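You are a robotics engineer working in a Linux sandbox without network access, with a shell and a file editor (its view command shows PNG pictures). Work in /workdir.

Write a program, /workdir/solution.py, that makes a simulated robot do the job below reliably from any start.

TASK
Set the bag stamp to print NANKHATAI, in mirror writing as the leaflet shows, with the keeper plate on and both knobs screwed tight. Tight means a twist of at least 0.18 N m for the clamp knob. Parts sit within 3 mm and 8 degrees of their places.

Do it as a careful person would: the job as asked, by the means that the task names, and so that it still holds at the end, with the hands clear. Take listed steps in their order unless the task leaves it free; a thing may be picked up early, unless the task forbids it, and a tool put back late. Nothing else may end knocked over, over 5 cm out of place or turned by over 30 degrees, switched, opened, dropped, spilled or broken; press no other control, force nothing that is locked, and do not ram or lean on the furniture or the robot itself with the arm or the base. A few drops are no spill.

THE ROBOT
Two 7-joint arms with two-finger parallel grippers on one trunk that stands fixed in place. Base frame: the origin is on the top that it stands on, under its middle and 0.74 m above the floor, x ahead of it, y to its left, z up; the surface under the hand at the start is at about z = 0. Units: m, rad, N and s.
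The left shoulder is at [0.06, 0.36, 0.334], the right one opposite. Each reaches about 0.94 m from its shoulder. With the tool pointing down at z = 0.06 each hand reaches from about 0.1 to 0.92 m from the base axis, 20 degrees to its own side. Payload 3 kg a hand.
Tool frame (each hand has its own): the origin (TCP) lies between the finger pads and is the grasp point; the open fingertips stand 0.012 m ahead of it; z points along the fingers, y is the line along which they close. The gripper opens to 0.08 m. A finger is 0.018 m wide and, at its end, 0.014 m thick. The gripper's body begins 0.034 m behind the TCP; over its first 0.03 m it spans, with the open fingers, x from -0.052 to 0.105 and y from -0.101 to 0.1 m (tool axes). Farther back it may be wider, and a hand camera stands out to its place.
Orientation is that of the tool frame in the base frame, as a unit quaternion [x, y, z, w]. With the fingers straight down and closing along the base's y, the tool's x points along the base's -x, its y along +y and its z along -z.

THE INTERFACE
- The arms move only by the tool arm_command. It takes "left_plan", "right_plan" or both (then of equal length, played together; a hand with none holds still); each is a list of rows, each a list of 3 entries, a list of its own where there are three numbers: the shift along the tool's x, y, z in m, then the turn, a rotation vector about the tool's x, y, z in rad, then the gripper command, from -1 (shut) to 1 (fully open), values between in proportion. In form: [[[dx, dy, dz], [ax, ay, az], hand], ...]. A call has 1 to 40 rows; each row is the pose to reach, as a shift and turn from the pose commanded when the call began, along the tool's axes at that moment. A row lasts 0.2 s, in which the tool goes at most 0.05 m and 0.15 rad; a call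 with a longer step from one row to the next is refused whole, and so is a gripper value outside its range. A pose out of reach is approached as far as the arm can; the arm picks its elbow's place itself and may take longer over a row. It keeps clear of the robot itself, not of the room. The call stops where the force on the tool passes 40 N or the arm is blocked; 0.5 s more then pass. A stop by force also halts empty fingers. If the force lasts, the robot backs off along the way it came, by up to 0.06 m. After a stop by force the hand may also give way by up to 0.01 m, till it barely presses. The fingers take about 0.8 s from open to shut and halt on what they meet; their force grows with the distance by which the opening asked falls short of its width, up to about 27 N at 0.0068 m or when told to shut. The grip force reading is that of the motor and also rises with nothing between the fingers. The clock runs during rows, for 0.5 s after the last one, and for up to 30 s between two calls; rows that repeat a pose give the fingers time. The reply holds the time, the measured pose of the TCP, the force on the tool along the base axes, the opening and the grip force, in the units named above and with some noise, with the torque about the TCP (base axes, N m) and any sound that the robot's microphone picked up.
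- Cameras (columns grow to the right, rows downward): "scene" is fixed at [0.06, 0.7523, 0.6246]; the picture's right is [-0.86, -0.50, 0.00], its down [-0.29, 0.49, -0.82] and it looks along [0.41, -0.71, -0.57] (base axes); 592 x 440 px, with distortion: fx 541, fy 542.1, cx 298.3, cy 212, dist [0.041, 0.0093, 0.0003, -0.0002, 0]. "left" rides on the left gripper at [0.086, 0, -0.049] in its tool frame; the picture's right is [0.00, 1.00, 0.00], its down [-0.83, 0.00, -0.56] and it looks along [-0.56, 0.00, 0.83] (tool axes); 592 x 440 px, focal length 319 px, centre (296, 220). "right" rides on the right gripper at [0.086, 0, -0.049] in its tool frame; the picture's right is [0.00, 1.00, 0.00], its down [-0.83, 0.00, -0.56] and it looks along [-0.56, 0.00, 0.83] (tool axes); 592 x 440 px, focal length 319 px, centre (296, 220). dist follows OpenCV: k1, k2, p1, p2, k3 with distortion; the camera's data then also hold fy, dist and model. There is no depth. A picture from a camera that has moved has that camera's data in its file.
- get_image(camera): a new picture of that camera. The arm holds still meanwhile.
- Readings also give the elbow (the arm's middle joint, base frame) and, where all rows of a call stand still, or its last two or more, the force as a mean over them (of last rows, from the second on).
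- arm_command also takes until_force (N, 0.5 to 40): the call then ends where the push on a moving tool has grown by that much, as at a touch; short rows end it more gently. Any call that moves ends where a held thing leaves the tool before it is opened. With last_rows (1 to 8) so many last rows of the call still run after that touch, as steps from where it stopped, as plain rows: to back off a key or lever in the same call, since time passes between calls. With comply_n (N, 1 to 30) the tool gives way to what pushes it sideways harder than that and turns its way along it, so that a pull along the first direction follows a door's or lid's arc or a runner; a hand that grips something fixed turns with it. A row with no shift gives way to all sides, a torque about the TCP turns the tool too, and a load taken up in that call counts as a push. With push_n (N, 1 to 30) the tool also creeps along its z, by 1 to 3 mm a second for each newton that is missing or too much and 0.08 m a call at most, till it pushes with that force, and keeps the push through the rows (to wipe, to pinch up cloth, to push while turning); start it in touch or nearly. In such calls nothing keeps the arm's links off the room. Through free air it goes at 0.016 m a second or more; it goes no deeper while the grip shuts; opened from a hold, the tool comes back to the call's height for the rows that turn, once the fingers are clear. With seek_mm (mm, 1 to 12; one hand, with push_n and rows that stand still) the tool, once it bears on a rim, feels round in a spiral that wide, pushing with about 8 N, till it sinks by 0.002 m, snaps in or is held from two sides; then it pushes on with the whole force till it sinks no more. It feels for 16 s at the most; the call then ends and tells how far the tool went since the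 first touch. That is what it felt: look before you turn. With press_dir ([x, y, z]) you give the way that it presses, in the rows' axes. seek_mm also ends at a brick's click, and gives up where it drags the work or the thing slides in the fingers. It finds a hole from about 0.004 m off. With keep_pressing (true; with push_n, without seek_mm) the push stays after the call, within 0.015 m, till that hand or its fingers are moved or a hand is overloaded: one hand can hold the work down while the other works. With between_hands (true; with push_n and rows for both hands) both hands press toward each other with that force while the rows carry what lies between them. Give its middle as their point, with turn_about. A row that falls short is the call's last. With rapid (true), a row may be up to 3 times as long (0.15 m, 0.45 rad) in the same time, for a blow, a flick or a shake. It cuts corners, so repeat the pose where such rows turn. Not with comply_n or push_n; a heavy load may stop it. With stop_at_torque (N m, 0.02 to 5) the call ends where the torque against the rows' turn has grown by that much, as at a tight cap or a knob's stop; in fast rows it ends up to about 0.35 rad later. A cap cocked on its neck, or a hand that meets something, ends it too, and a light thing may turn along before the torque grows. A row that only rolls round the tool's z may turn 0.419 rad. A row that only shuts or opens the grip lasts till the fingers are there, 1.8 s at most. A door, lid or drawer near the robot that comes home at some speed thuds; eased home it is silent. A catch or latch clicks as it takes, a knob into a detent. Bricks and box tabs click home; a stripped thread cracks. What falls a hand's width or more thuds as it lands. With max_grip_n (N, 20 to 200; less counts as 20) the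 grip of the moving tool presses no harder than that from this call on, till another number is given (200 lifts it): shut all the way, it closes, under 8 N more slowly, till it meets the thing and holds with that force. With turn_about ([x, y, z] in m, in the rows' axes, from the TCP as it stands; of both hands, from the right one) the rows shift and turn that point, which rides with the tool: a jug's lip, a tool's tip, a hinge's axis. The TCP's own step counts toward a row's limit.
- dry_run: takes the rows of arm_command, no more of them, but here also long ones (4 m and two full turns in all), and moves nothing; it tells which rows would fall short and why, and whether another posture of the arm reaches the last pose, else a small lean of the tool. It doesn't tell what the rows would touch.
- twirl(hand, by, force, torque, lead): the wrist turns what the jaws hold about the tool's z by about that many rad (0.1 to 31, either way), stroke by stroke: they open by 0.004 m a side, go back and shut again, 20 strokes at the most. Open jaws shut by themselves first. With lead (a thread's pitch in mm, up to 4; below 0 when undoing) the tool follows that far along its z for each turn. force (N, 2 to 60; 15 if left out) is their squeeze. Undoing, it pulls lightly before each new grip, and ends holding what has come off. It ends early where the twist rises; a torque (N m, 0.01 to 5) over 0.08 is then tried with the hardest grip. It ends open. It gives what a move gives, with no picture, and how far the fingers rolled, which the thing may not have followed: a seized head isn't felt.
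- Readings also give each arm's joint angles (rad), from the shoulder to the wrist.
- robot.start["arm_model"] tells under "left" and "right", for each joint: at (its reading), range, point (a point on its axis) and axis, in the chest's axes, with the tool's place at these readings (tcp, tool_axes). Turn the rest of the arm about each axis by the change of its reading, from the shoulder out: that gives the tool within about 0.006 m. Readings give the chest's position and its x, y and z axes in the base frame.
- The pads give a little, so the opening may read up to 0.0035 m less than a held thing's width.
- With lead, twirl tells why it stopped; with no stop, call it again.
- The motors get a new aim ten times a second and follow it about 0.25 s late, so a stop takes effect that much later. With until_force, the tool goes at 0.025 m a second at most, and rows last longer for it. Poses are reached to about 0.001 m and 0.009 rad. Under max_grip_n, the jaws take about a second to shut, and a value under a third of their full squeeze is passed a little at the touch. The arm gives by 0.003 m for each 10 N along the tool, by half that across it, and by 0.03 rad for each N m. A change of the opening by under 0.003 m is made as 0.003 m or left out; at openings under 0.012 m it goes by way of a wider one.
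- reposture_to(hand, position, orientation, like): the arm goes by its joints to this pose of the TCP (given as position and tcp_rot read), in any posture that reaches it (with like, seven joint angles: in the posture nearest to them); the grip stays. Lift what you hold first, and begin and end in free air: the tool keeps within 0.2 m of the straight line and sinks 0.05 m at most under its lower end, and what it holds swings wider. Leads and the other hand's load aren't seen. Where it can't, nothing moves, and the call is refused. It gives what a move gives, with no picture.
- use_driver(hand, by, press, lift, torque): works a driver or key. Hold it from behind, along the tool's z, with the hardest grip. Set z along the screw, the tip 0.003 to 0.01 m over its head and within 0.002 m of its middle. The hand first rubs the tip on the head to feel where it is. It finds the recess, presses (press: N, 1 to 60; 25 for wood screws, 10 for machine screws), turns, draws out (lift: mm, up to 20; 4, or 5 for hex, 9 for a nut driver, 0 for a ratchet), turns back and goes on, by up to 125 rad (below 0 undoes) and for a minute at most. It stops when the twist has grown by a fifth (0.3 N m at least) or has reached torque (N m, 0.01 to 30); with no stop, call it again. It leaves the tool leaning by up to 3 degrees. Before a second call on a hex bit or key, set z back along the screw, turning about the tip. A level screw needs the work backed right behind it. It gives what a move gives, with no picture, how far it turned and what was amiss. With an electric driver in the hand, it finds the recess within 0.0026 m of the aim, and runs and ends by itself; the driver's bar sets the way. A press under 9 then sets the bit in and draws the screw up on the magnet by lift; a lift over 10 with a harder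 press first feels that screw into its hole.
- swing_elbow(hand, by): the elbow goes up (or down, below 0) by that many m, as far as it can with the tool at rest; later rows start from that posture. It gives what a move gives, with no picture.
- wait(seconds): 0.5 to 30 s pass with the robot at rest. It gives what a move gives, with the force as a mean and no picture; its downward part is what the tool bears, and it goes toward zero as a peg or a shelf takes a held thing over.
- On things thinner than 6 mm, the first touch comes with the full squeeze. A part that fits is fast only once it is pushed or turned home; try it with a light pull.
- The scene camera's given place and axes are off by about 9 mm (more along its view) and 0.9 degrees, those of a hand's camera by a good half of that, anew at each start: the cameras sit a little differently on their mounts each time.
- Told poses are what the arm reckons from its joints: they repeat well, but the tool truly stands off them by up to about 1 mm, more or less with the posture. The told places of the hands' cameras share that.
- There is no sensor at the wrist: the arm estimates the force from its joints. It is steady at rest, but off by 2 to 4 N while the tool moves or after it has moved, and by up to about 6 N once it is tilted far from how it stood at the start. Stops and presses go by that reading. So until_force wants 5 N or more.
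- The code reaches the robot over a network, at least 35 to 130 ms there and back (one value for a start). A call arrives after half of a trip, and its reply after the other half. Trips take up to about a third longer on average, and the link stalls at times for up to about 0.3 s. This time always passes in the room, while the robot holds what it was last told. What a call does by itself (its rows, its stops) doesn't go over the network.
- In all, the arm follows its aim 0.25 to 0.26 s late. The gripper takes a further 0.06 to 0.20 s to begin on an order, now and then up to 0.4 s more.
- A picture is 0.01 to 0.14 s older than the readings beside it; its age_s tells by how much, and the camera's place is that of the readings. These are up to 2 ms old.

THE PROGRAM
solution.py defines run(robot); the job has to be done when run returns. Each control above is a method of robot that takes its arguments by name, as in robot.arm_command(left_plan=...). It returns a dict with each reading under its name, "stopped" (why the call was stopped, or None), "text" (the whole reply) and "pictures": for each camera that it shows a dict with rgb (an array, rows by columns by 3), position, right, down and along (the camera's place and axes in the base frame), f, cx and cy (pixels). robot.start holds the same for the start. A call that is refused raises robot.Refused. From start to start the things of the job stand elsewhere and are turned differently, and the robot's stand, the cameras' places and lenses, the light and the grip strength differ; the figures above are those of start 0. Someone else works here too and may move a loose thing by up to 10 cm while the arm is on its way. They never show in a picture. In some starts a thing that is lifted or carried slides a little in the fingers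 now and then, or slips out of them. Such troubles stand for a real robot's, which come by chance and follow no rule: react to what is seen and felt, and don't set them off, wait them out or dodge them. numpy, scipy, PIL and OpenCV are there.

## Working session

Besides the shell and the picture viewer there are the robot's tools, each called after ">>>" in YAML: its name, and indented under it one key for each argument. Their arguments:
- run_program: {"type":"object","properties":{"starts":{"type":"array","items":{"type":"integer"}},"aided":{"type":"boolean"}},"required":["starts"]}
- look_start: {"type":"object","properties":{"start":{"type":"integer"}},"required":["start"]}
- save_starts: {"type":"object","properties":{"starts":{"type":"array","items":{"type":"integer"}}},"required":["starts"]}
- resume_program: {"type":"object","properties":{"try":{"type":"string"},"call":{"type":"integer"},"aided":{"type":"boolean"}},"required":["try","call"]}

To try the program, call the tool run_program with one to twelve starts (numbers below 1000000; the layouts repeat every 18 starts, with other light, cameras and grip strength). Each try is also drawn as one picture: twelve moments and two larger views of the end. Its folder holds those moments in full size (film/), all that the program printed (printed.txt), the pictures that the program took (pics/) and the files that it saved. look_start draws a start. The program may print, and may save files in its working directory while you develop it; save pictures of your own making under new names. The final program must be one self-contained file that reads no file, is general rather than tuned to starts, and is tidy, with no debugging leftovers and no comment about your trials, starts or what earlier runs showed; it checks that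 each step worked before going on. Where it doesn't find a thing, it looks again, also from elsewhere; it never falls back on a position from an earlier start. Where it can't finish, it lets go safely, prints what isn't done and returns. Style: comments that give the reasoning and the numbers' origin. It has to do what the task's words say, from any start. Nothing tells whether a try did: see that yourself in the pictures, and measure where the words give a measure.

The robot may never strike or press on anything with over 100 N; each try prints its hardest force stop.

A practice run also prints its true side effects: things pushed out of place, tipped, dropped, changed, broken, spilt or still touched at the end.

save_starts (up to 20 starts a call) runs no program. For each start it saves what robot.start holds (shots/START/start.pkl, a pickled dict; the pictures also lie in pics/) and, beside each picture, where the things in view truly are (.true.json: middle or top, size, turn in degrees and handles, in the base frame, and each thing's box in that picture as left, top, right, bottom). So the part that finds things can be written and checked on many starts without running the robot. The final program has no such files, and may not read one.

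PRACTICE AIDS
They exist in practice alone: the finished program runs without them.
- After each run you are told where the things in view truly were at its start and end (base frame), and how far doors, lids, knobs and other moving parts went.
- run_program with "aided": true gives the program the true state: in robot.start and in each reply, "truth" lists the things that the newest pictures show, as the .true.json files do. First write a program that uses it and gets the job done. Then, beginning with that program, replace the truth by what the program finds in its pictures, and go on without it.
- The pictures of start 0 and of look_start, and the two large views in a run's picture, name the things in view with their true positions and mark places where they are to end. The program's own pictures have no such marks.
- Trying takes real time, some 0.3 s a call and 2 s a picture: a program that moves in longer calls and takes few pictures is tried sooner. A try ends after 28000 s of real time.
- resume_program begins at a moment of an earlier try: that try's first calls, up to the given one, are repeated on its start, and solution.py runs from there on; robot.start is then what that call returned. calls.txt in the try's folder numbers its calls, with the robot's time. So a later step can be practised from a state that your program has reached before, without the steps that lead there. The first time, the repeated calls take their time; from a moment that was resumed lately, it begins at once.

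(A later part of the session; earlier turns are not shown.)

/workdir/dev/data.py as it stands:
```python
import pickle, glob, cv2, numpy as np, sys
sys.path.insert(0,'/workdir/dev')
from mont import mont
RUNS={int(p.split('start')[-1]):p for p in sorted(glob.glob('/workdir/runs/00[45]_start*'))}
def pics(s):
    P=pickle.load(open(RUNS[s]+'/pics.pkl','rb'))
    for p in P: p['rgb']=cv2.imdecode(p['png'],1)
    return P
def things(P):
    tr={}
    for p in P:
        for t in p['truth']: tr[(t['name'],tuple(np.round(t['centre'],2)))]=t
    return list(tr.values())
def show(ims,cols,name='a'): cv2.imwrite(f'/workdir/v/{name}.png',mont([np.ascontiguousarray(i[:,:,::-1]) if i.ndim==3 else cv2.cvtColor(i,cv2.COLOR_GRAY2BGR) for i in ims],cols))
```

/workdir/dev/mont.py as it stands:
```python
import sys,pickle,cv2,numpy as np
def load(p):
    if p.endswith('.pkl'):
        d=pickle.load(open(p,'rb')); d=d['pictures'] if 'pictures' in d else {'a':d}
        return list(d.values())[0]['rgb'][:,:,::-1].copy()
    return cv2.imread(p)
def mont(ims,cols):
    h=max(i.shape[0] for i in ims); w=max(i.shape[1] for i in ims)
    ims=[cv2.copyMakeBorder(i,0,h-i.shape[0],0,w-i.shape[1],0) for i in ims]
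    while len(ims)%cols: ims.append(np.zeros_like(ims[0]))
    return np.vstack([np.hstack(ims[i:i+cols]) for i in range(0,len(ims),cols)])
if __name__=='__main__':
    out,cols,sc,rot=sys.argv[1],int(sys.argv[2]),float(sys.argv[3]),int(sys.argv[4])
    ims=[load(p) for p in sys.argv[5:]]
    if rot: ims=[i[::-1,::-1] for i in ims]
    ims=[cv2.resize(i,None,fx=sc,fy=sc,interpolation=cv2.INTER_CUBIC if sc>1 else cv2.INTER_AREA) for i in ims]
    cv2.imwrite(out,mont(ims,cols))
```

```bash
cd /workdir && cat dev/p4_plan.py; cat dev/fake.py dev/t26.py dev/env.py
```

```text
# ----------------------------------------------------------------------------------------------
# Ways to hold a thing and to set it down
# ----------------------------------------------------------------------------------------------

HOVER = 0.055       # the hand looks from this high over a grasp, clear of the tallest block
PLAY = 0.010        # the fingers open this much wider than the thing, if there is room
HAND_OUTLINE = np.unique((PALM + fingers(0.02)).corners.reshape(-1, 3) * [1, 0, 1], axis=0)


def lifted(P, by):
    """Tool poses moved upward, in the plane of the pads so that these pass the thing freely."""
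    up = np.array([0, 0, 1]) - P[..., 2, 1, None] * P[..., :3, 1]
    return pose(by * up / norm(up)[..., None]) @ P


def lowest(T, points):
    """The height of the lowest of the points, for each of the poses T."""
    return (T[..., 2, :3] @ points.T).min(-1) + T[..., 2, 3]


def tightness(gap, weight):
    """A cost for coming nearer than 5 mm, the sum of what pictures and arm may be off by."""
    return np.where(gap > 0.0008, weight * np.maximum(1 - gap / 0.005, 0), np.inf)


def stances(shape, held, width):
    """How to set down a thing that is held so (in tool axes): tool poses over the origin, costs.

    The hand can tilt by about 33 degrees with its camera down and by 62 with it up before it meets
    the table, which together is just enough to stand a lying block up. A block may be let go a few
    degrees off upright; it tips only at 20. Failing that, the thing is laid on its side.
    """
    side = np.where(width < 0.016, 98 * DEG, np.pi / 2)
    pitch = np.arctan2(held[:, 0, 2], -held[:, 2, 2])
    best, cheapest = np.zeros_like(held), np.full(len(held), np.inf)
    for lie, lean in itertools.product((0, 1, -1), (0, 2, -2, 4, -4, 7, -7)):
        P = DOWN @ spin(1, pitch + lie * side + lean * DEG)
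        P[:, 2, 3] = -lowest(P @ held, shape.corners)
        P[:, 0, 3] = -(P @ held @ [*shape.middle(np.eye(4)), 1])[:, 0]
        cost = 12 * abs(lie) + 0.2 * abs(lean) + tightness(lowest(P, HAND_OUTLINE), 2)
        better = (cost < cheapest) & (P[:, 2, 2] < 0)
        best[better], cheapest[better] = P[better], cost[better]
    return best, cheapest


@dataclass
class Grasps:
    """Tool poses in a thing's frame. Those of one `family` differ only by a shift.

    Each has the width between the pads, a cost, and further costs for setting the thing down and
    for fitting it to the holder.
    """
    T: np.ndarray
    family: np.ndarray
    width: np.ndarray
    cost: np.ndarray
    setting: np.ndarray
    fitting: np.ndarray


def face(u, z0, z1):
    """Points 2 mm apart on a flat side, `u` mm to both sides of the thing's axis."""
    return np.array(list(itertools.product(np.arange(1 - u, u, 2), [0], np.arange(z0 + 1, z1, 2)))) * MM


def side_grasps(shape, width, azimuths, step, side, avoid, fits):
    """Grasps across two opposite sides, at any tilt about the line between the pads.

    The more of `side` the pads cover the better, and they must keep off `avoid`. `fits` tells
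    which of the grasps leave room for fitting the thing.
    """
    tilts, u, z = (a.ravel() for a in np.meshgrid(np.arange(-180, 180, step), np.arange(-14, 15, 2),
                                                  np.arange(-2, 33, 2), indexing="ij"))
    T = pose(np.c_[u, 0 * u, z] * MM) @ DOWN @ spin(1, tilts * DEG)
    held = inv(T)

    def under_pad(points, margin):
        x, z = (np.float32(held[:, k, :3]) @ np.float32(points.T) + held[:, k, 3:] for k in (0, 2))
        return (np.abs(x) < 0.009 + margin) & (z > -0.009) & (z < 0.012 + margin)

    cover = under_pad(side, 0).mean(1)
    cover /= cover.max()
    keep = (cover > 0.36) & ~under_pad(avoid, 0.0025).any(1) & (lowest(held, shape.corners) > -0.028)
    T, tilts, cover, u = T[keep], tilts[keep], cover[keep], u[keep]
    setting = stances(shape, inv(T), np.full(len(T), width))[1]
    keep = np.isfinite(setting)
    each = lambda values: np.tile(values[keep], len(azimuths))
    turns = np.repeat(azimuths, keep.sum())
    return Grasps(np.float32(spin(2, turns * DEG) @ np.tile(T[keep], (len(azimuths), 1, 1))),
                  turns * 1000 + each(tilts), np.full(len(turns), width),
                  each(3 * (1 - cover) + 0.03 * np.abs(u)), each(setting), each(np.where(fits(T), 0, np.inf)))


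def all_grasps():
    """The grasps of blocks, knobs and the plate, by their colour."""
    # A block goes into its pocket held across the holder, by its body, with the hand above its foot.
    across = side_grasps(BLANK, 0.019, [0, 180], 3, face(7, FOOT_TOP, BODY_TOP), face(7, 0, FOOT_TOP),
                         lambda T: (lowest(T, HAND_OUTLINE) > 0.0115) & (T[:, 2, 2] < -0.7))
    along = side_grasps(BLANK, 0.014, [90, 270], 3, face(9, 0, BODY_TOP), np.zeros((0, 3)),
                        lambda T: np.zeros(len(T), bool))
    block = Grasps(*map(np.concatenate, zip(vars(across).values(), vars(along).values())))
    # A knob is screwed about the tool's own axis.
    knob = side_grasps(KNOB, 0.025, np.arange(0, 360, 15), 6, face(3, 2, KNOB_TOP), np.zeros((0, 3)),
                       lambda T: (T[:, 2, 2] < -0.999) & (T[:, 0, 3] == 0) & (T[:, 2, 3] > 0.013))
    knob.cost += 300 * np.abs(inv(knob.T)[:, 0] @ [0, 0, 0.007, 1]).clip(min=0.003) - 0.9
    # The plate is held across its width, best at its middle and with the fingertips 3 mm below it.
    x, z, turns = (a.ravel() for a in np.meshgrid([0, -20, 20, -40, 40], [9, 11, 13], [0, 180]))
    plate = Grasps(pose(np.c_[x, 0 * x, z] * MM) @ spin(2, turns * DEG) @ DOWN, turns * 1000 + x,
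                   np.full(len(x), 0.042), 0.06 * np.abs(x) + 0.3 * (z - 9), 0.0 * x, 0.0 * x)
    return {"cream": block, "dark": knob, "brass": plate}


class Planner:
    """Chooses grasps, places to set things down, and strokes. `chance` varies a second attempt."""

    def __init__(self, scene):
        self.scene, self.grasps = scene, all_grasps()
        self.random, self.chance = np.random.default_rng(1), 0.0

    def room(self, thing, poses, opening):
        """A cost for the hand's nearness to other things; most for those that could be upset."""
        point = np.mean(poses, 0)[:3, 3]
        fixed, loose = self.scene.fixtures(), self.scene.things(but=thing)
        return sum(tightness(hand_gap(poses, opening, boxes.near(point, 0.25), 0.005), weight)
                   for boxes, weight in ((fixed, 1), (loose, 4)))

    def grasp(self, arm, thing, seats=None):
        """The best grasp and opening for taking the thing, or None.

        With `seats`, it must suit fitting the thing, at one of these poses if any are given; else
        it must suit setting the thing down. Also returns the cost.
        """
        grasps, obstacles = self.grasps[thing.shape.cue], self.scene.obstacles(but=thing)
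        poses = thing.T @ grasps.T
        cost = (grasps.cost + (grasps.setting if seats is None else grasps.fitting)
                + 0.8 * np.arccos(np.clip(-poses[:, 2, 2], -1, 1)) + 2 * np.abs(poses[:, 2, 1]))
        index = np.flatnonzero(np.isfinite(cost) & (poses[:, 2, 2] < -0.3) & (np.abs(poses[:, 2, 1]) < 0.72))
        index = index[lowest(poses[index], HAND_OUTLINE) > 0]
        index = index[np.argsort(cost[index])]
        # Nearly equal grasps fare alike with the arm, so only the best of each family is tried.
        best, families = (None, None, np.inf), {}
        for chunk in np.array_split(index, len(index) // 300 + 1):
            if not len(chunk) or cost[chunk[0]] > best[2] - 0.5:
                break
            found = []
            for width, (play, extra) in itertools.product(set(grasps.width[chunk]), ((PLAY, 0), (0.006, 1))):
                these = chunk[grasps.width[chunk] == width]
                total = cost[these] + extra + self.room(thing, poses[these], width + play)
                found += [(c, i, width + play) for c, i in zip(total, these) if c < np.inf]
            for total, i, opening in sorted(found):
                if total > best[2] - 0.5 or families.get(grasps.family[i], np.inf) <= total:
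                    continue
                way = [lifted(poses[i], by) for by in (0.012, 0.025, 0.04, HOVER)]
                if self.room(thing, way, opening).max() > total:
                    continue
                families[grasps.family[i]] = total if grasps.family[i] not in families else -np.inf
                total += arm.effort([way[-1], poses[i]], obstacles) + self.chance * self.random.random()
                if seats and total < best[2]:
                    total += self.seat(arm, thing, seats, inv(grasps.T[i]), grasps.width[i] + PLAY)[1]
                if total < best[2]:
                    best = (grasps.T[i].astype(float), (grasps.width[i], opening), total)
        return None if best[0] is None else best

    def seat(self, arm, thing, seats, held, opening):
        """Which of the seats suits the arm best, with the thing held so, and the cost."""
        costs = []
        for seat in seats:
            P = seat @ inv(held)
            room = self.room(thing, [lifted(P, 0.004)], opening)[0]
            if room < np.inf:
                room += arm.effort([lifted(P, HOVER), P], self.scene.obstacles(but=thing))
            costs.append(room)
        return seats[np.argmin(costs)], min(costs)

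    def spots(self, arm, reach):
        """Level places on the table or the mat with `reach` of room round them, where either hand
        could take a thing up again with its fingers straight down."""
        scene = self.scene
        xy = np.array(list(itertools.product(np.arange(0.2, 0.6, 0.015), np.arange(-0.55, 0.53, 0.015))))
        spots = raised(xy, 0.004)
        keep = scene.supports().distance(spots) > reach - 0.01
        if scene.mat is not None:
            on_mat = MAT.solid.at(scene.mat).grown([-reach / 2, -reach / 2, 0]).distance(spots) < 0
            keep, spots[on_mat, 2] = keep | on_mat, 0.012
        keep &= scene.things().distance(spots) > reach
        keep &= (scene.screens() + WALLS).distance(spots + [0, 0, 0.06]) > reach + 0.07
        keep &= np.minimum(*(norm(xy - a.chain.shoulder[:2]) for a in (arm, arm.other))) > 0.25
        return spots[keep] - [0, 0, 0.004]

    def spot(self, arm, thing, stance, opening):
        """A free place near the hand, and a turn, at which the tool can take this stance; or None."""
        spots = self.spots(arm, 0.16 if thing.shape is PLATE else 0.045)
        way = 4 * norm(spots[:, :2] - arm.T[:2, 3]) + self.chance * self.random.random(len(spots))
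        spots, way = spots[np.argsort(way)], np.sort(way)
        best, cheapest = None, np.inf
        for yaw, first in itertools.product(np.arange(0, 360, 20) * DEG, range(0, len(spots), 100)):
            if way[first] > cheapest - 0.5:
                continue
            places = pose(spots[first:first + 100], rot(2, yaw))
            cost = way[first:first + 100] + self.room(thing, places @ stance, opening)
            # Keeping a further 10 mm from other things leaves room for the stance to change.
            cost += 1.5 * (hand_gap(places @ stance, opening, self.scene.things(), 0.015) < 0.015)
            if cost.min() < cheapest - 0.5:
                P = places[cost.argmin()] @ stance
                total = cost.min() + arm.effort([lifted(P, HOVER), P], self.scene.obstacles())
                if total < cheapest:
                    best, cheapest = places[cost.argmin()], total
        return best

    def strokes(self, arm, knob, stud):
        """The tool pose at which strokes on a seated knob begin and how far they turn; or None.

        The open fingers must pass the last letter, and the hand the leaflet.
        """
        step = 10 * DEG
        poses = shift(*stud) @ DOWN @ spin(2, np.arange(36) * step)
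        letters = sum((thing.solid.at(self.scene.holder) for thing in self.scene.fitted.values()
                       if thing.is_block), NOTHING)
        free = ((hand_gap(poses, 0.04, letters) > 0.003)
                & (hand_gap(poses, 0.04, self.scene.screens() + WALLS + STAND) > 0.008))
        best, cheapest = None, np.inf
        for first, count in itertools.product(range(36), (11, 8, 5, 3)):
            shortness = 0.5 * (11 - count)
            if shortness < cheapest - 0.5 and np.roll(free, -first)[:count + 1].all():
                way = [lifted(poses[first], HOVER), poses[first], poses[(first + count) % 36]]
                cost = shortness + arm.effort(way, self.scene.obstacles(but=knob))
                if cost < cheapest:
                    best, cheapest = (poses[first], count * step), cost
        return best
# scenes from the truth of the saved starts, and arms without a robot
exec(open('/workdir/dev/env.py').read())
exec(compile(open('/workdir/dev/p4_plan.py').read(),'p4','exec'))
import json
class FR: pass
def fake(s):
    st=pickle.load(open(f'/workdir/shots/{s}/start.pkl','rb')); r=FR(); r.start=st
    tr={}
    for f in glob.glob(f'/workdir/shots/{s}/pics/*.true.json'):
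        d=json.load(open(f))
        for t in (d if isinstance(d,list) else d['things']): tr[(t['name'],tuple(t['centre']))]=t
    tr=list(tr.values())
    if s in RUNS: tr=things(pics(s))
    sc=Scene(); fr=lambda t,z,dy=0:flat(*t['centre'][:2],z,(t['yaw']+dy)*DEG); rng=np.random.default_rng(s)
    for t in tr:
        n=t['name']
        if n=='stamp holder': sc.holder=fr(t,0)
        elif n=='stamp leaflet': sc.leaflet=fr(t,0,90)@shift(-0.0965)
        elif n=='letter board': sc.mat=fr(t,0)
        elif n=='keeper board': sc.board=fr(t,0,90 if t['size'][0]<t['size'][1] else 0)
        elif n=='keeper plate': sc.plate=Thing(PLATE,fr(t,.02)); sc.rests=RESTS.at(sc.plate.T)
        elif 'towel' in n: sc.cloth=Boxes.mm((-65,65,-90,90,0,35)).at(shift(*t['centre'][:2]))
        elif 'knob' in n:
            R=spin(2,-np.pi/2)@spin(1,t['tilt']*DEG); T=shift(*t['centre'])@R@shift(z=-.006); sc.loose.append(Thing(KNOB,T,sure=True))
        elif 'block' in n:
            if t['tilt']<5: sc.loose.append(Thing(BLOCKS[n[7].upper()],fr(t,t['foot_top_z'][0]),t['foot_top_z'][0],sure=True,letter=n[7].upper()))
            else:
                R=spin(2,t['yaw']*DEG)@spin(0,98*DEG) if t['tilt']==98 else spin(2,rng.uniform(0,6.28))@spin(1,t['tilt']*DEG)
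                sc.loose.append(Thing(BLANK,shift(*t['centre'])@R@shift(z=-.0155),sure=True))
    L,R=Arm(r,'left',sc),Arm(r,'right',sc); L.other,R.other=R,L
    for a,sg in((L,1),(R,-1)):
        q,c=a.postures([shift(0.34,0.52*sg,0.42)@spin(2,0.5*sg)@DOWN],TABLE); a.q=q[c.argmin()]; a.T=a.chain.tool(a.q)
    return sc,L,R
exec(open('/workdir/dev/fake.py').read())
t0=time.process_time(); pl=Planner(None); print({k:len(g.T) for k,g in pl.grasps.items()},time.process_time()-t0)
def desc(th,g):
    G,(w,o),c=g; P=th.T@G; tilt=np.arcsin(P[2,0]*1)/DEG
    return f"c {c:.1f} w{w*1e3:.0f}/{o*1e3:.0f} tilt {tilt:.0f} roll {np.arcsin(P[2,1])/DEG:.0f} at {(G[:3,3]*1e3).round(0)} low {lowest(P,HAND_OUTLINE)*1e3:.1f}"
for s in [int(a) for a in sys.argv[1:]] or range(18):
    sc,L,R=fake(s); pl.scene=sc; qL=L.q
    print('start',s,len(sc.blocks),len(sc.knobs))
    for th in sc.loose+[sc.plate]:
        if th.letter in('L','E'): continue
        t0=time.process_time(); a=L if th.is_block else R; g=None; out=''
        if th.letter: k=WORD.index(th.letter); g=pl.grasp(a,th,[sc.holder@pocket(k)])
        elif th.shape is PLATE: g=pl.grasp(a,th,[sc.holder@shift(z=.018)@spin(2,y) for y in(0,np.pi)])
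        elif not th.is_block: g=pl.grasp(a,th,[])
        how='fit'
        if g is None:
            g=pl.grasp(a,th); how='set'
            if g:
                st,c=stances(th.shape,inv(g[0])[None],np.array([g[1][0]])); T0,q0=a.T,a.q
                a.T=th.T@g[0]; a.q=a.ranked([lifted(a.T,HOVER),a.T],sc.obstacles(th))[0][0]; sc.loose.remove(th); sp=pl.spot(a,th,st[0],g[1][0]+PLAY); sc.loose.append(th); a.T,a.q=T0,q0
                out=f" stance c {c[0]:.1f} tilt {np.arcsin(st[0][2,0])/DEG:.0f} low {lowest(st[0],HAND_OUTLINE)*1e3:.1f} spot {None if sp is None else sp[:3,3]}"
        if len(sys.argv)>1 or g is None or g[2]>9 or how=='set' and (sp is None or c[0]>10): print(f"  {th!s:8} {th.middle[:2]} {np.arccos(th.T[2,2].clip(-1,1))/DEG:3.0f} {how} {g and desc(th,g)}{out} cpu {time.process_time()-t0:.1f}")
    sc.fitted={k:Thing(BLANK,pocket(k)) for k in range(9)}
    out=[]
    for x in(-.115,.115):
        r=pl.strokes(R,None,carry(sc.holder,[x,0,.036])); out.append(r and round(r[1]/DEG))
    print('  strokes',out)
import sys,time; sys.path.insert(0,'/workdir/dev')
from data import *
for f in ('p1_motion','p2_vision'): exec(compile(open(f'/workdir/dev/{f}.py').read(),f,'exec'))
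np.set_printoptions(precision=2,suppress=True,linewidth=170)
def mk(p,cam): v=View(p,cam,fingers(p['width'])); v.p=p; return v
def draw(v,shape,T,im=None,col=(0,255,255),sc=1):
    im=v.p['rgb'].copy() if im is None else im
    idx,px,o,n=find_edges(v,shape.edges,T,2,Boxes(shape.solid.T,shape.solid.half-.001).at(T))
    for q in v.project(carry(T,shape.edges.points[idx])): cv2.circle(im,tuple(np.rint((q+.5)*sc-.5).astype(int)),0 if sc==1 else 1,col,-1)
    return im
exec(compile(open('/workdir/dev/p3_scene.py').read(),'p3','exec'))
def setup(s):
    C=pickle.load(open('/workdir/dev/cal1.pkl','rb')); P=pics(s); cams={a:Camera() for a in('left','right')}
    for a in cams: cams[a].mount,H,cams[a].wood=C[s,a]
    V=[mk(p,cams[p['arm']]) for p in P]
    sc=Scene(); sc.holder=H; sc.leaflet=C[s]['leaflet']; sc.map_large_things([v for v in V if v.p['label']=='survey'])
    return sc,V,things(P)
def compare(th,tr):
    c=carry(th.T,[0,0,.0155 if th.is_block else .006]); t=min([t for t in tr if 'tilt' in t],key=lambda t:norm(c-t['centre']))
    tilt=np.arccos(th.T[2,2].clip(-1,1))/DEG; per=180 if th.letter in 'NHI' else 360
    dy=(yaw_of(th.T)/DEG-t['yaw']+per/2)%per-per/2 if th.is_block and t['tilt']<5 else 0
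    e=(c-t['centre'])*1e3
    bad=norm(e)>3 or abs(tilt-t['tilt'])>6 and th.is_block or abs(dy)>6 or (th.is_block and t['tilt']<5 and th.letter.lower()!=t['name'][7])
    return bad,f"{'BAD' if bad else '   '} {t['name'][6:8]} {th.letter or '-'} tilt {t['tilt']}/{tilt:.0f} e {e.round(1)} dyaw {dy:.1f} {int(th.sure)} {getattr(th,'dbg','')}".replace('np.float64','').replace('np.float32','')
```

```bash
cd /workdir && sed -n 315,345p dev/p2_vision.py; cat dev/e3.py dev/e4.py; cat dev/sh.py dev/data.py; ls runs
```

```text
# ----------------------------------------------------------------------------------------------
# Fitting a shape's edges to pictures
# ----------------------------------------------------------------------------------------------

def find_edges(view, edges, T, reach, hidden):
    """Looks up to `reach` pixels to both sides of each visible edge point for the edge.

    Returns the points' indices, the places found, the directions looked in, and how many points
    should have been visible. Far off, the material's map guides; close by, colour steps are sharper.
    """
    points = carry(T, edges.points)
    sight = (view.eye - points) / norm(view.eye - points)[:, None]
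    own = sight @ T[:3, :3]
    index = np.flatnonzero((np.sum(own * edges.normal, 1) > 0.12) & (np.sum(own * edges.averted, 1) < 0.08))
    index = index[view.shows(points[index] + 0.002 * sight[index], hidden)]
    if not len(index):
        return index, np.zeros((0, 2)), np.zeros((0, 2)), 0
    px = view.project(points[index])
    tangent = view.project(points[index] + 1e-4 * edges.along[index] @ T[:3, :3].T) - px
    tangent /= np.maximum(norm(tangent), 1e-9)[:, None]
    outward = np.c_[-tangent[:, 1], tangent[:, 0]]
    offsets = np.arange(-reach - 1.5, reach + 1.6, 0.5)
    places = (px[:, None, None] + offsets[:, None, None] * outward[:, None, None]
              + np.array([-1.5, 0, 1.5])[:, None] * tangent[:, None, None])
    colour = sample(view.rgb, places).mean(2)
    step = norm(colour[:, 4:] - colour[:, :-4]) / (norm(colour.mean(1))[:, None] + 30)
    for cue in set(edges.cue[index]) - {""}:
        these = edges.cue[index] == cue
        level = view.amount(cue, places[these]).mean(2)
import pickle, time
MOUNT = pose((0.086, 0, -0.049), np.array([[0, 1, 0], [-0.8272, 0, -0.5619], [-0.5619, 0, 0.8272]]).T)
def look_pose(target, distance, yaw, tilt):
    R = spin(2, yaw) @ DOWN @ spin(1, 34.19 * DEG - tilt)
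    return shift(*(np.array(target) - carry(R @ MOUNT, [0, 0, distance]))) @ R
class Sc:
    def __init__(s, st):
        s.t={}
        s.b=TABLE
        for t in st['truth']:
            if t['name']=='stamp leaflet':
                T=flat(t['centre'][0],t['centre'][1],0,(t['yaw']+90)*DEG)@shift(-0.0965)@spin(1,27*DEG)
                s.b=s.b+Boxes.mm((0,20,-210,210,0,297)).at(T)
        s.b=s.b+Boxes.mm((150,520,-600,600,0,42),(760,900,-1000,1000,0,1000))
    def obstacles(s): return s.b
def run(robot):
    log=open('log.txt','w')
    def P(*a): print(*a,file=log,flush=True)
    st=robot.start; sc=Sc(st)
    L=Arm(robot,'left',sc); R=Arm(robot,'right',sc); L.other=R; R.other=L
    pics=[]
    def pic(a,label):
        o=robot.get_image(camera=a.name); p=dict(o['pictures'][a.name]); rgb=p.pop('rgb')
        p.update(label=label,arm=a.name,width=a.width,q=a.q,T=a.T,aim=a.aim,truth=o['truth'],png=cv2.imencode('.png',rgb)[1])
        pics.append(p)
    def view(a,label,target,dist,yaws,tilt):
        t0=time.process_time()
        best=[]
        for y in yaws:
            T=look_pose(target,dist,y,tilt)
            if a.hand_gap(T,0.08,sc.b)[0]<0.004: continue
            q,c=a.ranked([T],sc.b)
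            if len(q): best.append((c[0],y))
        if not best: P('no view',label); return
        T=look_pose(target,dist,min(best)[1],tilt)
        try:
            a.go([T]); e0=(a.T-T)[:3,3]*1e3
            pic(a,label)
            P(a.name,label,'cost %.2f yaw %.2f'%min(best),'err',e0.round(2),'q',a.q.round(2),'cpu %.2f'%(time.process_time()-t0))
        except Trouble as e: P('trouble',label,e)
    def park(a):
        s=1 if a is L else -1
        a.go([shift(0.36,0.56*s,0.42)@spin(2,0.5*s)@DOWN]); P('park',a.q.round(2))
    for a in (L,R): a.glide(shift(z=0.38-a.T[2,3])@a.aim,step=0.045)
    park(L)
    for y in (-0.42,-0.22,-0.02): view(R,'survey',(0.36,y,0),0.335,[0],10*DEG)
    tr={}
    for t in st['truth']+[t for p in pics for t in p['truth']]: tr[(t['name'],tuple(t['centre']))]=t
    get=lambda n:[t for t in tr.values() if n in t['name']]
    h=get('holder')[0]; hy=h['yaw']*DEG
    def calib(a):
        for k,(dy,tilt,d) in enumerate([(0,5,0.2),(90,30,0.19),(180,15,0.2),(270,10,0.17),(45,34,0.22),(225,20,0.2)]):
            view(a,'calib',h['centre'],d,[hy+dy*DEG],tilt*DEG)
    calib(R)
    allyaw=np.arange(-180,180,30)*DEG
    pl=get('keeper plate')[0]
    view(R,'plate',pl['centre'],0.2,[pl['yaw']*DEG+k*np.pi/2 for k in (1,3)],5*DEG)
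    view(R,'plate',pl['centre'],0.15,[pl['yaw']*DEG+k*np.pi for k in (0,1)],34*DEG)
    for k in get('knob'): view(R,'knob',k['centre'],0.14,allyaw,20*DEG)
    park(R)
    for y in (0.18,0.42): view(L,'survey',(0.36,y,0),0.335,[0],10*DEG)
    for t in [t for p in pics for t in p['truth']]: tr[(t['name'],tuple(t['centre']))]=t
    b=get('letter board')[0]['centre']
    for dx,dy in ((0.07,0.08),(-0.06,0.08),(-0.06,-0.08),(0.07,-0.08)): view(L,'board',(b[0]+dx,b[1]+dy,0.01),0.22,allyaw,5*DEG)
    for k in get('block'): view(L,'block',k['centre'],0.15,allyaw,(5 if k['tilt']<10 else 25)*DEG)
    calib(L)
    park(L)
    pickle.dump(pics,open('pics.pkl','wb'))
    print('done',len(pics))
import pickle, time
class Sc:
    def __init__(s, st):
        s.b=TABLE
        for t in st['truth']:
            if t['name']=='stamp leaflet':
                T=flat(t['centre'][0],t['centre'][1],0,(t['yaw']+90)*DEG)@shift(-0.0965)@spin(1,27*DEG)
                s.b=s.b+Boxes.mm((0,20,-210,210,0,297)).at(T)
        s.b=s.b+Boxes.mm((150,520,-600,600,0,42),(760,900,-1000,1000,0,1000))
    def obstacles(s): return s.b
def run(robot):
    log=open('log.txt','w')
    def P(*a): print(*a,file=log,flush=True)
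    st=robot.start; sc=Sc(st)
    L=Arm(robot,'left',sc); R=Arm(robot,'right',sc); L.other=R; R.other=L
    pics=[]; tr={}
    def note(o):
        for t in o.get('truth',[]): tr[(t['name'],tuple(t['centre']))]=t
    note(st)
    def pic(a,label,who=''):
        o=robot.get_image(camera=a.name); p=dict(o['pictures'][a.name]); rgb=p.pop('rgb')
        p.update(label=label,arm=a.name,width=a.width,q=a.q,T=a.T,aim=a.aim,truth=o['truth'],png=cv2.imencode('.png',rgb)[1])
        pics.append(p); pickle.dump(pics,open('pics.pkl','wb'))
        P('pic',label,[(t['name'],t['centre'],t['yaw'],t['tilt']) for t in o['truth'] if any(w in t['name'] for w in who.split(',') if w)])
    def S(a,m,r=None): P(m,r,'p',(a.T[:3,3]*1e3).round(1),'F',a.force.round(1),'w %.1f'%(a.width*1e3))
    def park(a):
        s=1 if a is L else -1
        a.go([shift(0.36,0.56*s,0.42)@spin(2,0.5*s)@DOWN])
    def best(a,Ts):
        c=[(a.ranked([shift(z=0.06)@T,T],sc.b)[1].min(initial=99),i) for i,T in enumerate(Ts)]
        P('costs',c); return Ts[min(c)[1]]
    for a in (L,R): a.glide(shift(z=0.38-a.T[2,3])@a.aim,step=0.045)
    park(R)
    get=lambda n:[t for t in tr.values() if n in t['name']]
    fr=lambda t,z:flat(t['centre'][0],t['centre'][1],z,t['yaw']*DEG)
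    H=fr(get('holder')[0],0)
    for name,k in (('k block',3),('h block',4)):
        b=get(name)[0]; B=fr(b,b['foot_top_z'][0])
        Gs=[shift(z=0.0245)@spin(2,y)@DOWN for y in (0,np.pi)]
        G=inv(B)@best(L,[B@g for g in Gs])
        L.grip(0.03); L.go([shift(z=0.05)@B@G,B@G]); pic(L,'above',name)
        S(L,'down',L.move(B@G,step=0.015,rest=2)); pic(L,'around',name)
        L.grip(0.0,max_grip_n=20); S(L,'grip'); pic(L,'gripped',name)
        S(L,'up',L.move(shift(z=0.06)@B@G)); pic(L,'held',name)
        T=H@shift(0.072-0.018*k,0,0.008)@G
        L.go([shift(z=0.06)@T,T]); S(L,'over',L.move(shift(z=0.014)@T,step=0.02,rest=3)); pic(L,'over',name+',holder')
        S(L,'in',L.move(shift(z=-0.003)@T,step=0.002,until_force=6)); P('target',T[:3,3]*1e3); pic(L,'in',name+',holder')
        P(robot.wait(seconds=0.5)['text'])
        o=robot.arm_command(left_plan=[[[0,0,0],[0,0,0],-1]]*2); L.read(o); S(L,'still')
        L.grip(0.028); S(L,'open'); S(L,'up',L.move(shift(z=0.06)@L.aim)); pic(L,'after',name+',holder')
    park(L)
    pl=get('keeper plate')[0]; B=fr(pl,0.02)
    G=inv(B)@best(R,[B@shift(z=0.0105)@spin(2,y)@DOWN for y in (0,np.pi)])
    R.grip(0.056); R.go([shift(z=0.05)@B@G,B@G]); pic(R,'above','plate')
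    S(R,'down',R.move(B@G,step=0.015,rest=2)); R.grip(0.0); S(R,'grip'); pic(R,'gripped','plate')
    S(R,'up',R.move(shift(z=0.06)@B@G)); pic(R,'held','plate')
    Ts=[H@shift(z=0.018)@spin(2,y)@G for y in (0,np.pi)]; T=min(Ts,key=lambda T:apart(T,R.aim)[1])
    S(R,'over',R.move(shift(z=0.062)@T,shift(z=0.025)@T,rest=3)); pic(R,'over','plate,holder')
    S(R,'in',R.move(shift(z=-0.002)@T,step=0.002,until_force=6)); P('target',T[:3,3]*1e3); pic(R,'in','plate,holder')
    R.grip(0.056); S(R,'up',R.move(shift(z=0.06)@R.aim)); pic(R,'after','plate,holder')
    for kn,sx in zip(get('knob'),(1,-1)):
        B=shift(*kn['centre'][:2],kn['foot_top_z'][0])
        T=best(R,[B@shift(z=0.0145)@spin(2,(pl['yaw']+y)*DEG)@DOWN for y in (90,270)]); G=inv(B)@T
        R.grip(0.038); R.go([shift(z=0.05)@T,T]); pic(R,'above','knob')
        S(R,'down',R.move(T,step=0.015,rest=2)); R.grip(0.0); S(R,'grip'); pic(R,'gripped','knob')
        S(R,'up',R.move(shift(z=0.06)@T)); pic(R,'held','knob')
        T=shift(*carry(H,[sx*0.115,0,0.022]))@G
        R.go([shift(z=0.05)@T,T]);S(R,'over',R.move(shift(z=0.016)@T,rest=3)); pic(R,'over','knob,holder')
        S(R,'in',R.move(T,step=0.002,until_force=6)); P('target',T[:3,3]*1e3); pic(R,'in','knob,holder')
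        for i in range(3):
            o=robot.twirl(hand='right',by=20,torque=0.25,lead=1.0); R.read(o); R.aim=R.T; R.opening=R.width; P(o['text']); P(o['stopped']); pic(R,'twirl','knob,holder')
        S(R,'up',R.move(shift(z=0.06)@R.aim)); pic(R,'after','knob,holder')
    park(R)
import sys; sys.path.insert(0,'/workdir/dev')
from data import *
P=pickle.load(open(sys.argv[1]+'/pics.pkl','rb'))
idx=eval('list('+sys.argv[2]+')'); sc=float(sys.argv[4]) if len(sys.argv)>4 else 1
ims=[]
for i in idx:
    im=cv2.imdecode(P[i]['png'],1); im=cv2.resize(im,None,fx=sc,fy=sc,interpolation=cv2.INTER_AREA if sc<1 else cv2.INTER_CUBIC); cv2.putText(im,f"{i} {P[i]['label']}",(5,18),0,0.6,(0,255,0),2); ims.append(im)
show(ims,int(sys.argv[3]))
import pickle, glob, cv2, numpy as np, sys
sys.path.insert(0,'/workdir/dev')
from mont import mont
RUNS={int(p.split('start')[-1]):p for p in sorted(glob.glob('/workdir/runs/00[45]_start*'))}
def pics(s):
    P=pickle.load(open(RUNS[s]+'/pics.pkl','rb'))
    for p in P: p['rgb']=cv2.imdecode(p['png'],1)
    return P
def things(P):
    tr={}
    for p in P:
        for t in p['truth']: tr[(t['name'],tuple(np.round(t['centre'],2)))]=t
    return list(tr.values())
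def show(ims,cols,name='a'): cv2.imwrite(f'/workdir/v/{name}.png',mont([np.ascontiguousarray(i[:,:,::-1]) if i.ndim==3 else cv2.cvtColor(i,cv2.COLOR_GRAY2BGR) for i in ims],cols))
002_start0
003_start0
004_start0
005_start12
005_start15
005_start2
005_start5
005_start6
005_start7
005_start8
005_start9
006_start0
007_start0
007_start1
007_start2
007_start3
```

View /workdir/start0/pics/000_scene.png

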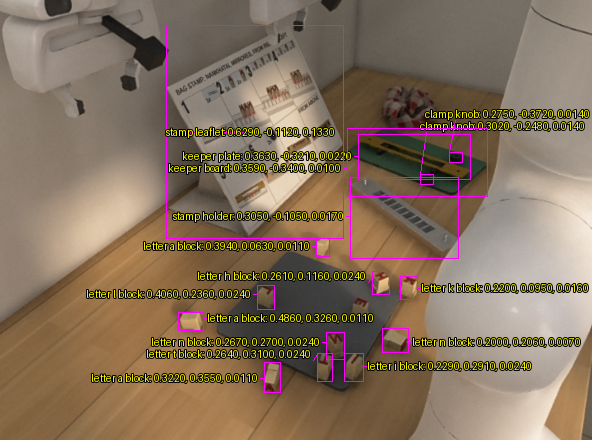

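```bash
cd /workdir && export OMP_NUM_THREADS=1 && time python3 dev/t26.py 2>&1 | cut -c1-190
```

```text
{'cream': 14212, 'dark': 52296, 'brass': 30} 0.525777513
start 0 11 2
  block    [0.2  0.21]  90 set None cpu 0.3
  block    [0.49 0.33]  98 set c 9.2 w14/24 tilt -29 roll 0 at [ 0. 10. 24.] low 4.9 stance c 2.6 tilt 62 low 2.0 spot [0.41 0.29 0.01] cpu 1.4
  strokes [80, 50]
start 1 10 2
  block    [0.41 0.44]  90 set c 17.3 w19/29 tilt -0 roll 0 at [-14.   0.  22.] low 9.0 stance c 12.0 tilt -0 low 9.0 spot [0.4  0.46 0.  ] cpu 1.0
  strokes [80, 80]
start 2 11 2
  block    [0.19 0.45]  90 set None cpu 0.0
  strokes [50, 80]
start 3 10 1
  block    [0.28 0.07]  90 set c 17.5 w19/29 tilt -0 roll 0 at [-14.   0.  22.] low 9.0 stance c 12.0 tilt -0 low 9.0 spot [0.29 0.05 0.  ] cpu 0.5
  block    [0.4  0.08]  90 set c 15.3 w19/29 tilt -0 roll 0 at [-10.   0.  22.] low 5.0 stance c 12.0 tilt -0 low 5.0 spot [0.43 0.04 0.  ] cpu 0.2
  block    [0.46 0.24]  90 set c 15.9 w19/29 tilt -0 roll 0 at [-14.   0.  22.] low 9.0 stance c 12.0 tilt -0 low 9.0 spot [0.52 0.32 0.  ] cpu 0.1
  strokes [50, 80]
start 4 11 1
  block    [0.26 0.18]  90 set c 18.7 w19/29 tilt -0 roll 0 at [-14.   0.  22.] low 9.0 stance c 12.0 tilt -0 low 9.0 spot [0.26 0.16 0.  ] cpu 1.4
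  block A  [0.23 0.34]   0 fit c 11.9 w19/29 tilt -12 roll 0 at [ 0.  0. 26.] low 20.4 cpu 0.4
  strokes [80, 50]
start 5 11 2
  strokes [50, 50]
start 6 11 2
  block    [0.19 0.37]  90 set None cpu 0.1
  block    [0.2  0.31]  90 set None cpu 0.2
  block    [0.19 0.22]  98 set c 17.3 w14/24 tilt 46 roll 0 at [ 0. 10.  4.] low 7.7 stance c 12.0 tilt 46 low 7.8 spot [0.22 0.16 0.  ] cpu 0.7
  block    [0.47 0.24]  90 set c 15.9 w19/29 tilt -0 roll 0 at [-14.   0.  22.] low 9.0 stance c 12.0 tilt -0 low 9.0 spot [0.49 0.25 0.  ] cpu 0.1
  strokes [50, 80]
start 7 11 2
  block    [0.48 0.15]  90 set None cpu 0.0
  strokes [80, 80]
start 8 11 2
  strokes [80, 110]
start 9 11 2
  block    [0.43 0.38]  98 set c 9.7 w14/24 tilt -29 roll 0 at [ 0. 10. 24.] low 4.9 stance c 2.6 tilt 62 low 2.0 spot [0.43 0.44 0.  ] cpu 0.8
  strokes [30, 50]
start 10 10 2
  block    [0.46 0.08]  90 set None cpu 0.0
  block    [0.21 0.14]  98 set c 15.7 w14/24 tilt 46 roll 0 at [ 0. 10.  6.] low 7.4 stance c 12.0 tilt 46 low 7.5 spot [0.22 0.14 0.  ] cpu 1.1
  strokes [110, 80]
start 11 10 2
  block    [0.2  0.35]  90 set None cpu 0.0
  block    [0.24 0.51]  98 set c 11.5 w14/24 tilt -29 roll 0 at [ 0. 10. 24.] low 4.9 stance c 2.6 tilt 62 low 2.0 spot [0.31 0.44 0.01] cpu 0.5
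  block    [0.4  0.49]  90 set c 17.0 w19/29 tilt -0 roll 0 at [-14.   0.  22.] low 9.0 stance c 12.0 tilt -0 low 9.0 spot [0.4  0.52 0.  ] cpu 0.5
  strokes [80, 80]
start 12 11 2
  block    [0.48 0.15]  90 set c 14.6 w19/29 tilt -0 roll 0 at [-10.   0.  22.] low 5.0 stance c 12.0 tilt -0 low 5.0 spot [0.49 0.2  0.  ] cpu 0.1
  block    [0.31 0.36]  98 set c 16.7 w14/24 tilt 1 roll 0 at [ 0.  8. 10.] low 7.5 stance c 12.0 tilt 1 low 7.7 spot [0.32 0.37 0.  ] cpu 2.7
  block    [0.2  0.24]  90 set None cpu 0.0
  block    [0.19 0.13]  98 set c 9.0 w14/24 tilt -29 roll 0 at [ 0. 10. 24.] low 4.9 stance c 2.6 tilt 62 low 2.0 spot [0.2  0.07 0.  ] cpu 1.0
  strokes [110, 50]
start 13 10 2
  block    [0.2  0.33]  90 set None cpu 0.0
  block    [0.48 0.22]  98 set c 14.3 w14/24 tilt 1 roll 0 at [ 0.  8. 10.] low 7.5 stance c 12.0 tilt 1 low 7.7 spot [0.55 0.26 0.  ] cpu 0.3
  strokes [80, 80]
start 14 10 2
  block    [0.21 0.33]  98 set None cpu 0.1
  block    [0.29 0.09]  90 set c 10.0 w19/29 tilt -21 roll 0 at [-10.   0.  28.] low 2.6 stance c 1.4 tilt 62 low 5.4 spot [0.26 0.1  0.  ] cpu 1.8
  block    [0.22 0.3 ]  90 set None cpu 0.4
  strokes [30, 80]
start 15 11 2
  block    [0.2  0.29]  90 set c 20.5 w19/29 tilt -15 roll 0 at [-12.   0.  24.] low 5.1 stance c 12.0 tilt -15 low 5.1 spot [0.49 0.49 0.  ] cpu 2.0
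  block    [0.2  0.38]  90 set None cpu 0.2
  strokes [80, 80]
start 16 10 2
  block    [0.2  0.31]  90 set None cpu 0.2
  block    [0.26 0.07]  90 set c 17.9 w19/29 tilt -0 roll 0 at [-14.   0.  22.] low 9.0 stance c 12.0 tilt -0 low 9.0 spot [0.28 0.05 0.  ] cpu 0.4
  strokes [80, 50]
start 17 10 2
  strokes [110, 110]
real	4m17.968s
user	4m13.948s
sys	0m0.220s
```

```bash
cd /workdir && grep -n -i -B1 -A22 "roll" runs/006_start0/log.txt | cut -c1-420 | head -90; tail -30 runs/006_start0/calls.txt | cut -c1-200; ls runs/006_start0
```

```text
123-chest axes: [[1.0, 0.0, 0.0], [0.0, 1.0, 0.0], [0.0, 0.0, 1.0]]
124:fingers rolled: 17.279
125-strokes: 7
126-None
127-pic twirl [('stamp holder', [0.305, -0.105, 0.017], 152.0, 0), ('clamp knob', [0.203, -0.051, 0.031], -57.0, 0), ('clamp knob', [0.275, -0.372, 0.014], -4.0, 0)]
128-time: 221.7
129-left_position: [0.3598, 0.5602, 0.4198]
130-left_tcp_rot: [-0.247, 0.969, 0.001, 0.002]
131-left_wrist_force: [1.6, -1.3, -0.7]
132-left_mean force: [1.64, -1.3, -0.72]
133-left_ft_torque: [-0.02, 0.13, -0.02]
134-left_grip_width: 0.0286
135-left_gripper_force: 0.1
136-left_joint angles: [-0.545, -0.635, -0.037, 2.445, -0.021, 1.328, -0.07]
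137-left_elbow: [-0.045, 0.3001, 0.6371]
138-right_position: [0.2018, -0.0506, 0.0388]
139-right_tcp_rot: [0.994, -0.108, -0.003, -0.006]
140-right_wrist_force: [-0.6, 0.6, -1.1]
141-right_mean force: [-0.64, 0.61, -1.77]
142-right_ft_torque: [-0.12, -0.16, -0.26]
143-right_grip_width: 0.0388
144-right_gripper_force: 0.1
145-right_joint angles: [0.97, 0.475, 0.232, 2.332, 2.859, -0.349, 1.66]
146-right_elbow: [0.166, -0.171, 0.5778]
--
148-chest axes: [[1.0, 0.0, 0.0], [0.0, 1.0, 0.0], [0.0, 0.0, 1.0]]
149:fingers rolled: 15.708
150-strokes: 6
151-None
152-pic twirl [('stamp holder', [0.303, -0.105, 0.017], 152.0, 0), ('clamp knob', [0.201, -0.051, 0.029], 123.0, 0), ('clamp knob', [0.275, -0.372, 0.014], -4.0, 0)]
153-time: 264.2
154-left_position: [0.3598, 0.5602, 0.4198]
155-left_tcp_rot: [-0.247, 0.969, 0.001, 0.002]
156-left_wrist_force: [1.6, -1.2, -1.2]
157-left_mean force: [1.57, -1.23, -1.09]
158-left_ft_torque: [0.01, 0.15, -0.04]
159-left_grip_width: 0.0286
160-left_gripper_force: 0.2
161-left_joint angles: [-0.545, -0.635, -0.037, 2.445, -0.021, 1.328, -0.068]
162-left_elbow: [-0.045, 0.3001, 0.6371]
163-right_position: [0.2009, -0.0506, 0.0378]
164-right_tcp_rot: [0.652, 0.758, 0.004, -0.005]
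165-right_wrist_force: [-0.6, 1.0, -1.9]
166-right_mean force: [-0.44, 0.95, -1.94]
167-right_ft_torque: [-0.23, -0.04, -0.28]
168-right_grip_width: 0.0388
169-right_gripper_force: 0.2
170-right_joint angles: [0.56, 0.565, 0.771, 2.447, 2.138, -0.452, 0.475]
171-right_elbow: [0.215, -0.1952, 0.5691]
--
173-chest axes: [[1.0, 0.0, 0.0], [0.0, 1.0, 0.0], [0.0, 0.0, 1.0]]
174:fingers rolled: 4.992
175-strokes: 5
176-stopped: the twist at the wrist rose to the torque asked for
177-the twist at the wrist rose to the torque asked for
178-pic twirl [('stamp holder', [0.302, -0.105, 0.017], 152.0, 0), ('clamp knob', [0.201, -0.051, 0.028], 176.0, 0), ('clamp knob', [0.275, -0.372, 0.014], -4.0, 0)]
179-up None p [200.3 -50.8  97.5] F [-1.8  2.  -1.4] w 38.8
180-pic after [('stamp holder', [0.302, -0.105, 0.017], 152.0, 0), ('clamp knob', [0.201, -0.051, 0.028], 176.0, 0), ('clamp knob', [0.275, -0.372, 0.014], -4.0, 0)]
181-costs [(np.float64(5.084346659169242), 0), (np.float64(3.758624569423711), 1)]
182-pic above [('clamp knob', [0.201, -0.051, 0.028], 176.0, 0), ('clamp knob', [0.275, -0.372, 0.014], -4.0, 0)]
183-down None p [ 274.9 -372.4   22.2] F [-2.4  1.   0. ] w 38.8
184-grip None p [ 275.  -372.3   22. ] F [-2.3  0.8  0.1] w 25.2
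185-pic gripped [('clamp knob', [0.201, -0.051, 0.028], 176.0, 0), ('clamp knob', [0.275, -0.372, 0.014], -4.0, 0)]
186-up None p [ 274.5 -372.1   82.3] F [-1.2  1.5 -1.2] w 25.2
187-pic held [('clamp knob', [0.201, -0.051, 0.028], 176.0, 0), ('clamp knob', [0.274, -0.372, 0.074], -4.0, 0)]
75 91.3 s get_image
76 92.6 s arm_command
77 92.7 s get_image
78 95.0 s reposture_to
79 95.1 s dry_run
80 96.8 s arm_command
81 96.9 s get_image
82 98.9 s arm_command
83 99.0 s get_image
84 160.2 s twirl
85 160.3 s get_image
86 221.7 s twirl
87 221.8 s get_image
88 264.2 s twirl
89 264.3 s get_image
90 265.5 s arm_command
91 265.7 s get_image
92 266.5 s arm_command
93 268.4 s reposture_to
94 270.4 s reposture_to
95 272.9 s reposture_to
96 275.4 s reposture_to
97 275.5 s dry_run
98 275.6 s get_image
99 277.4 s arm_command
100 278.6 s arm_command
101 278.7 s get_image
102 280.0 s arm_command
103 280.1 s get_image
104 282.3 s reposture_to
calls.txt
film
film.png
log.txt
pics
pics.pkl
printed.txt
solution.py
```

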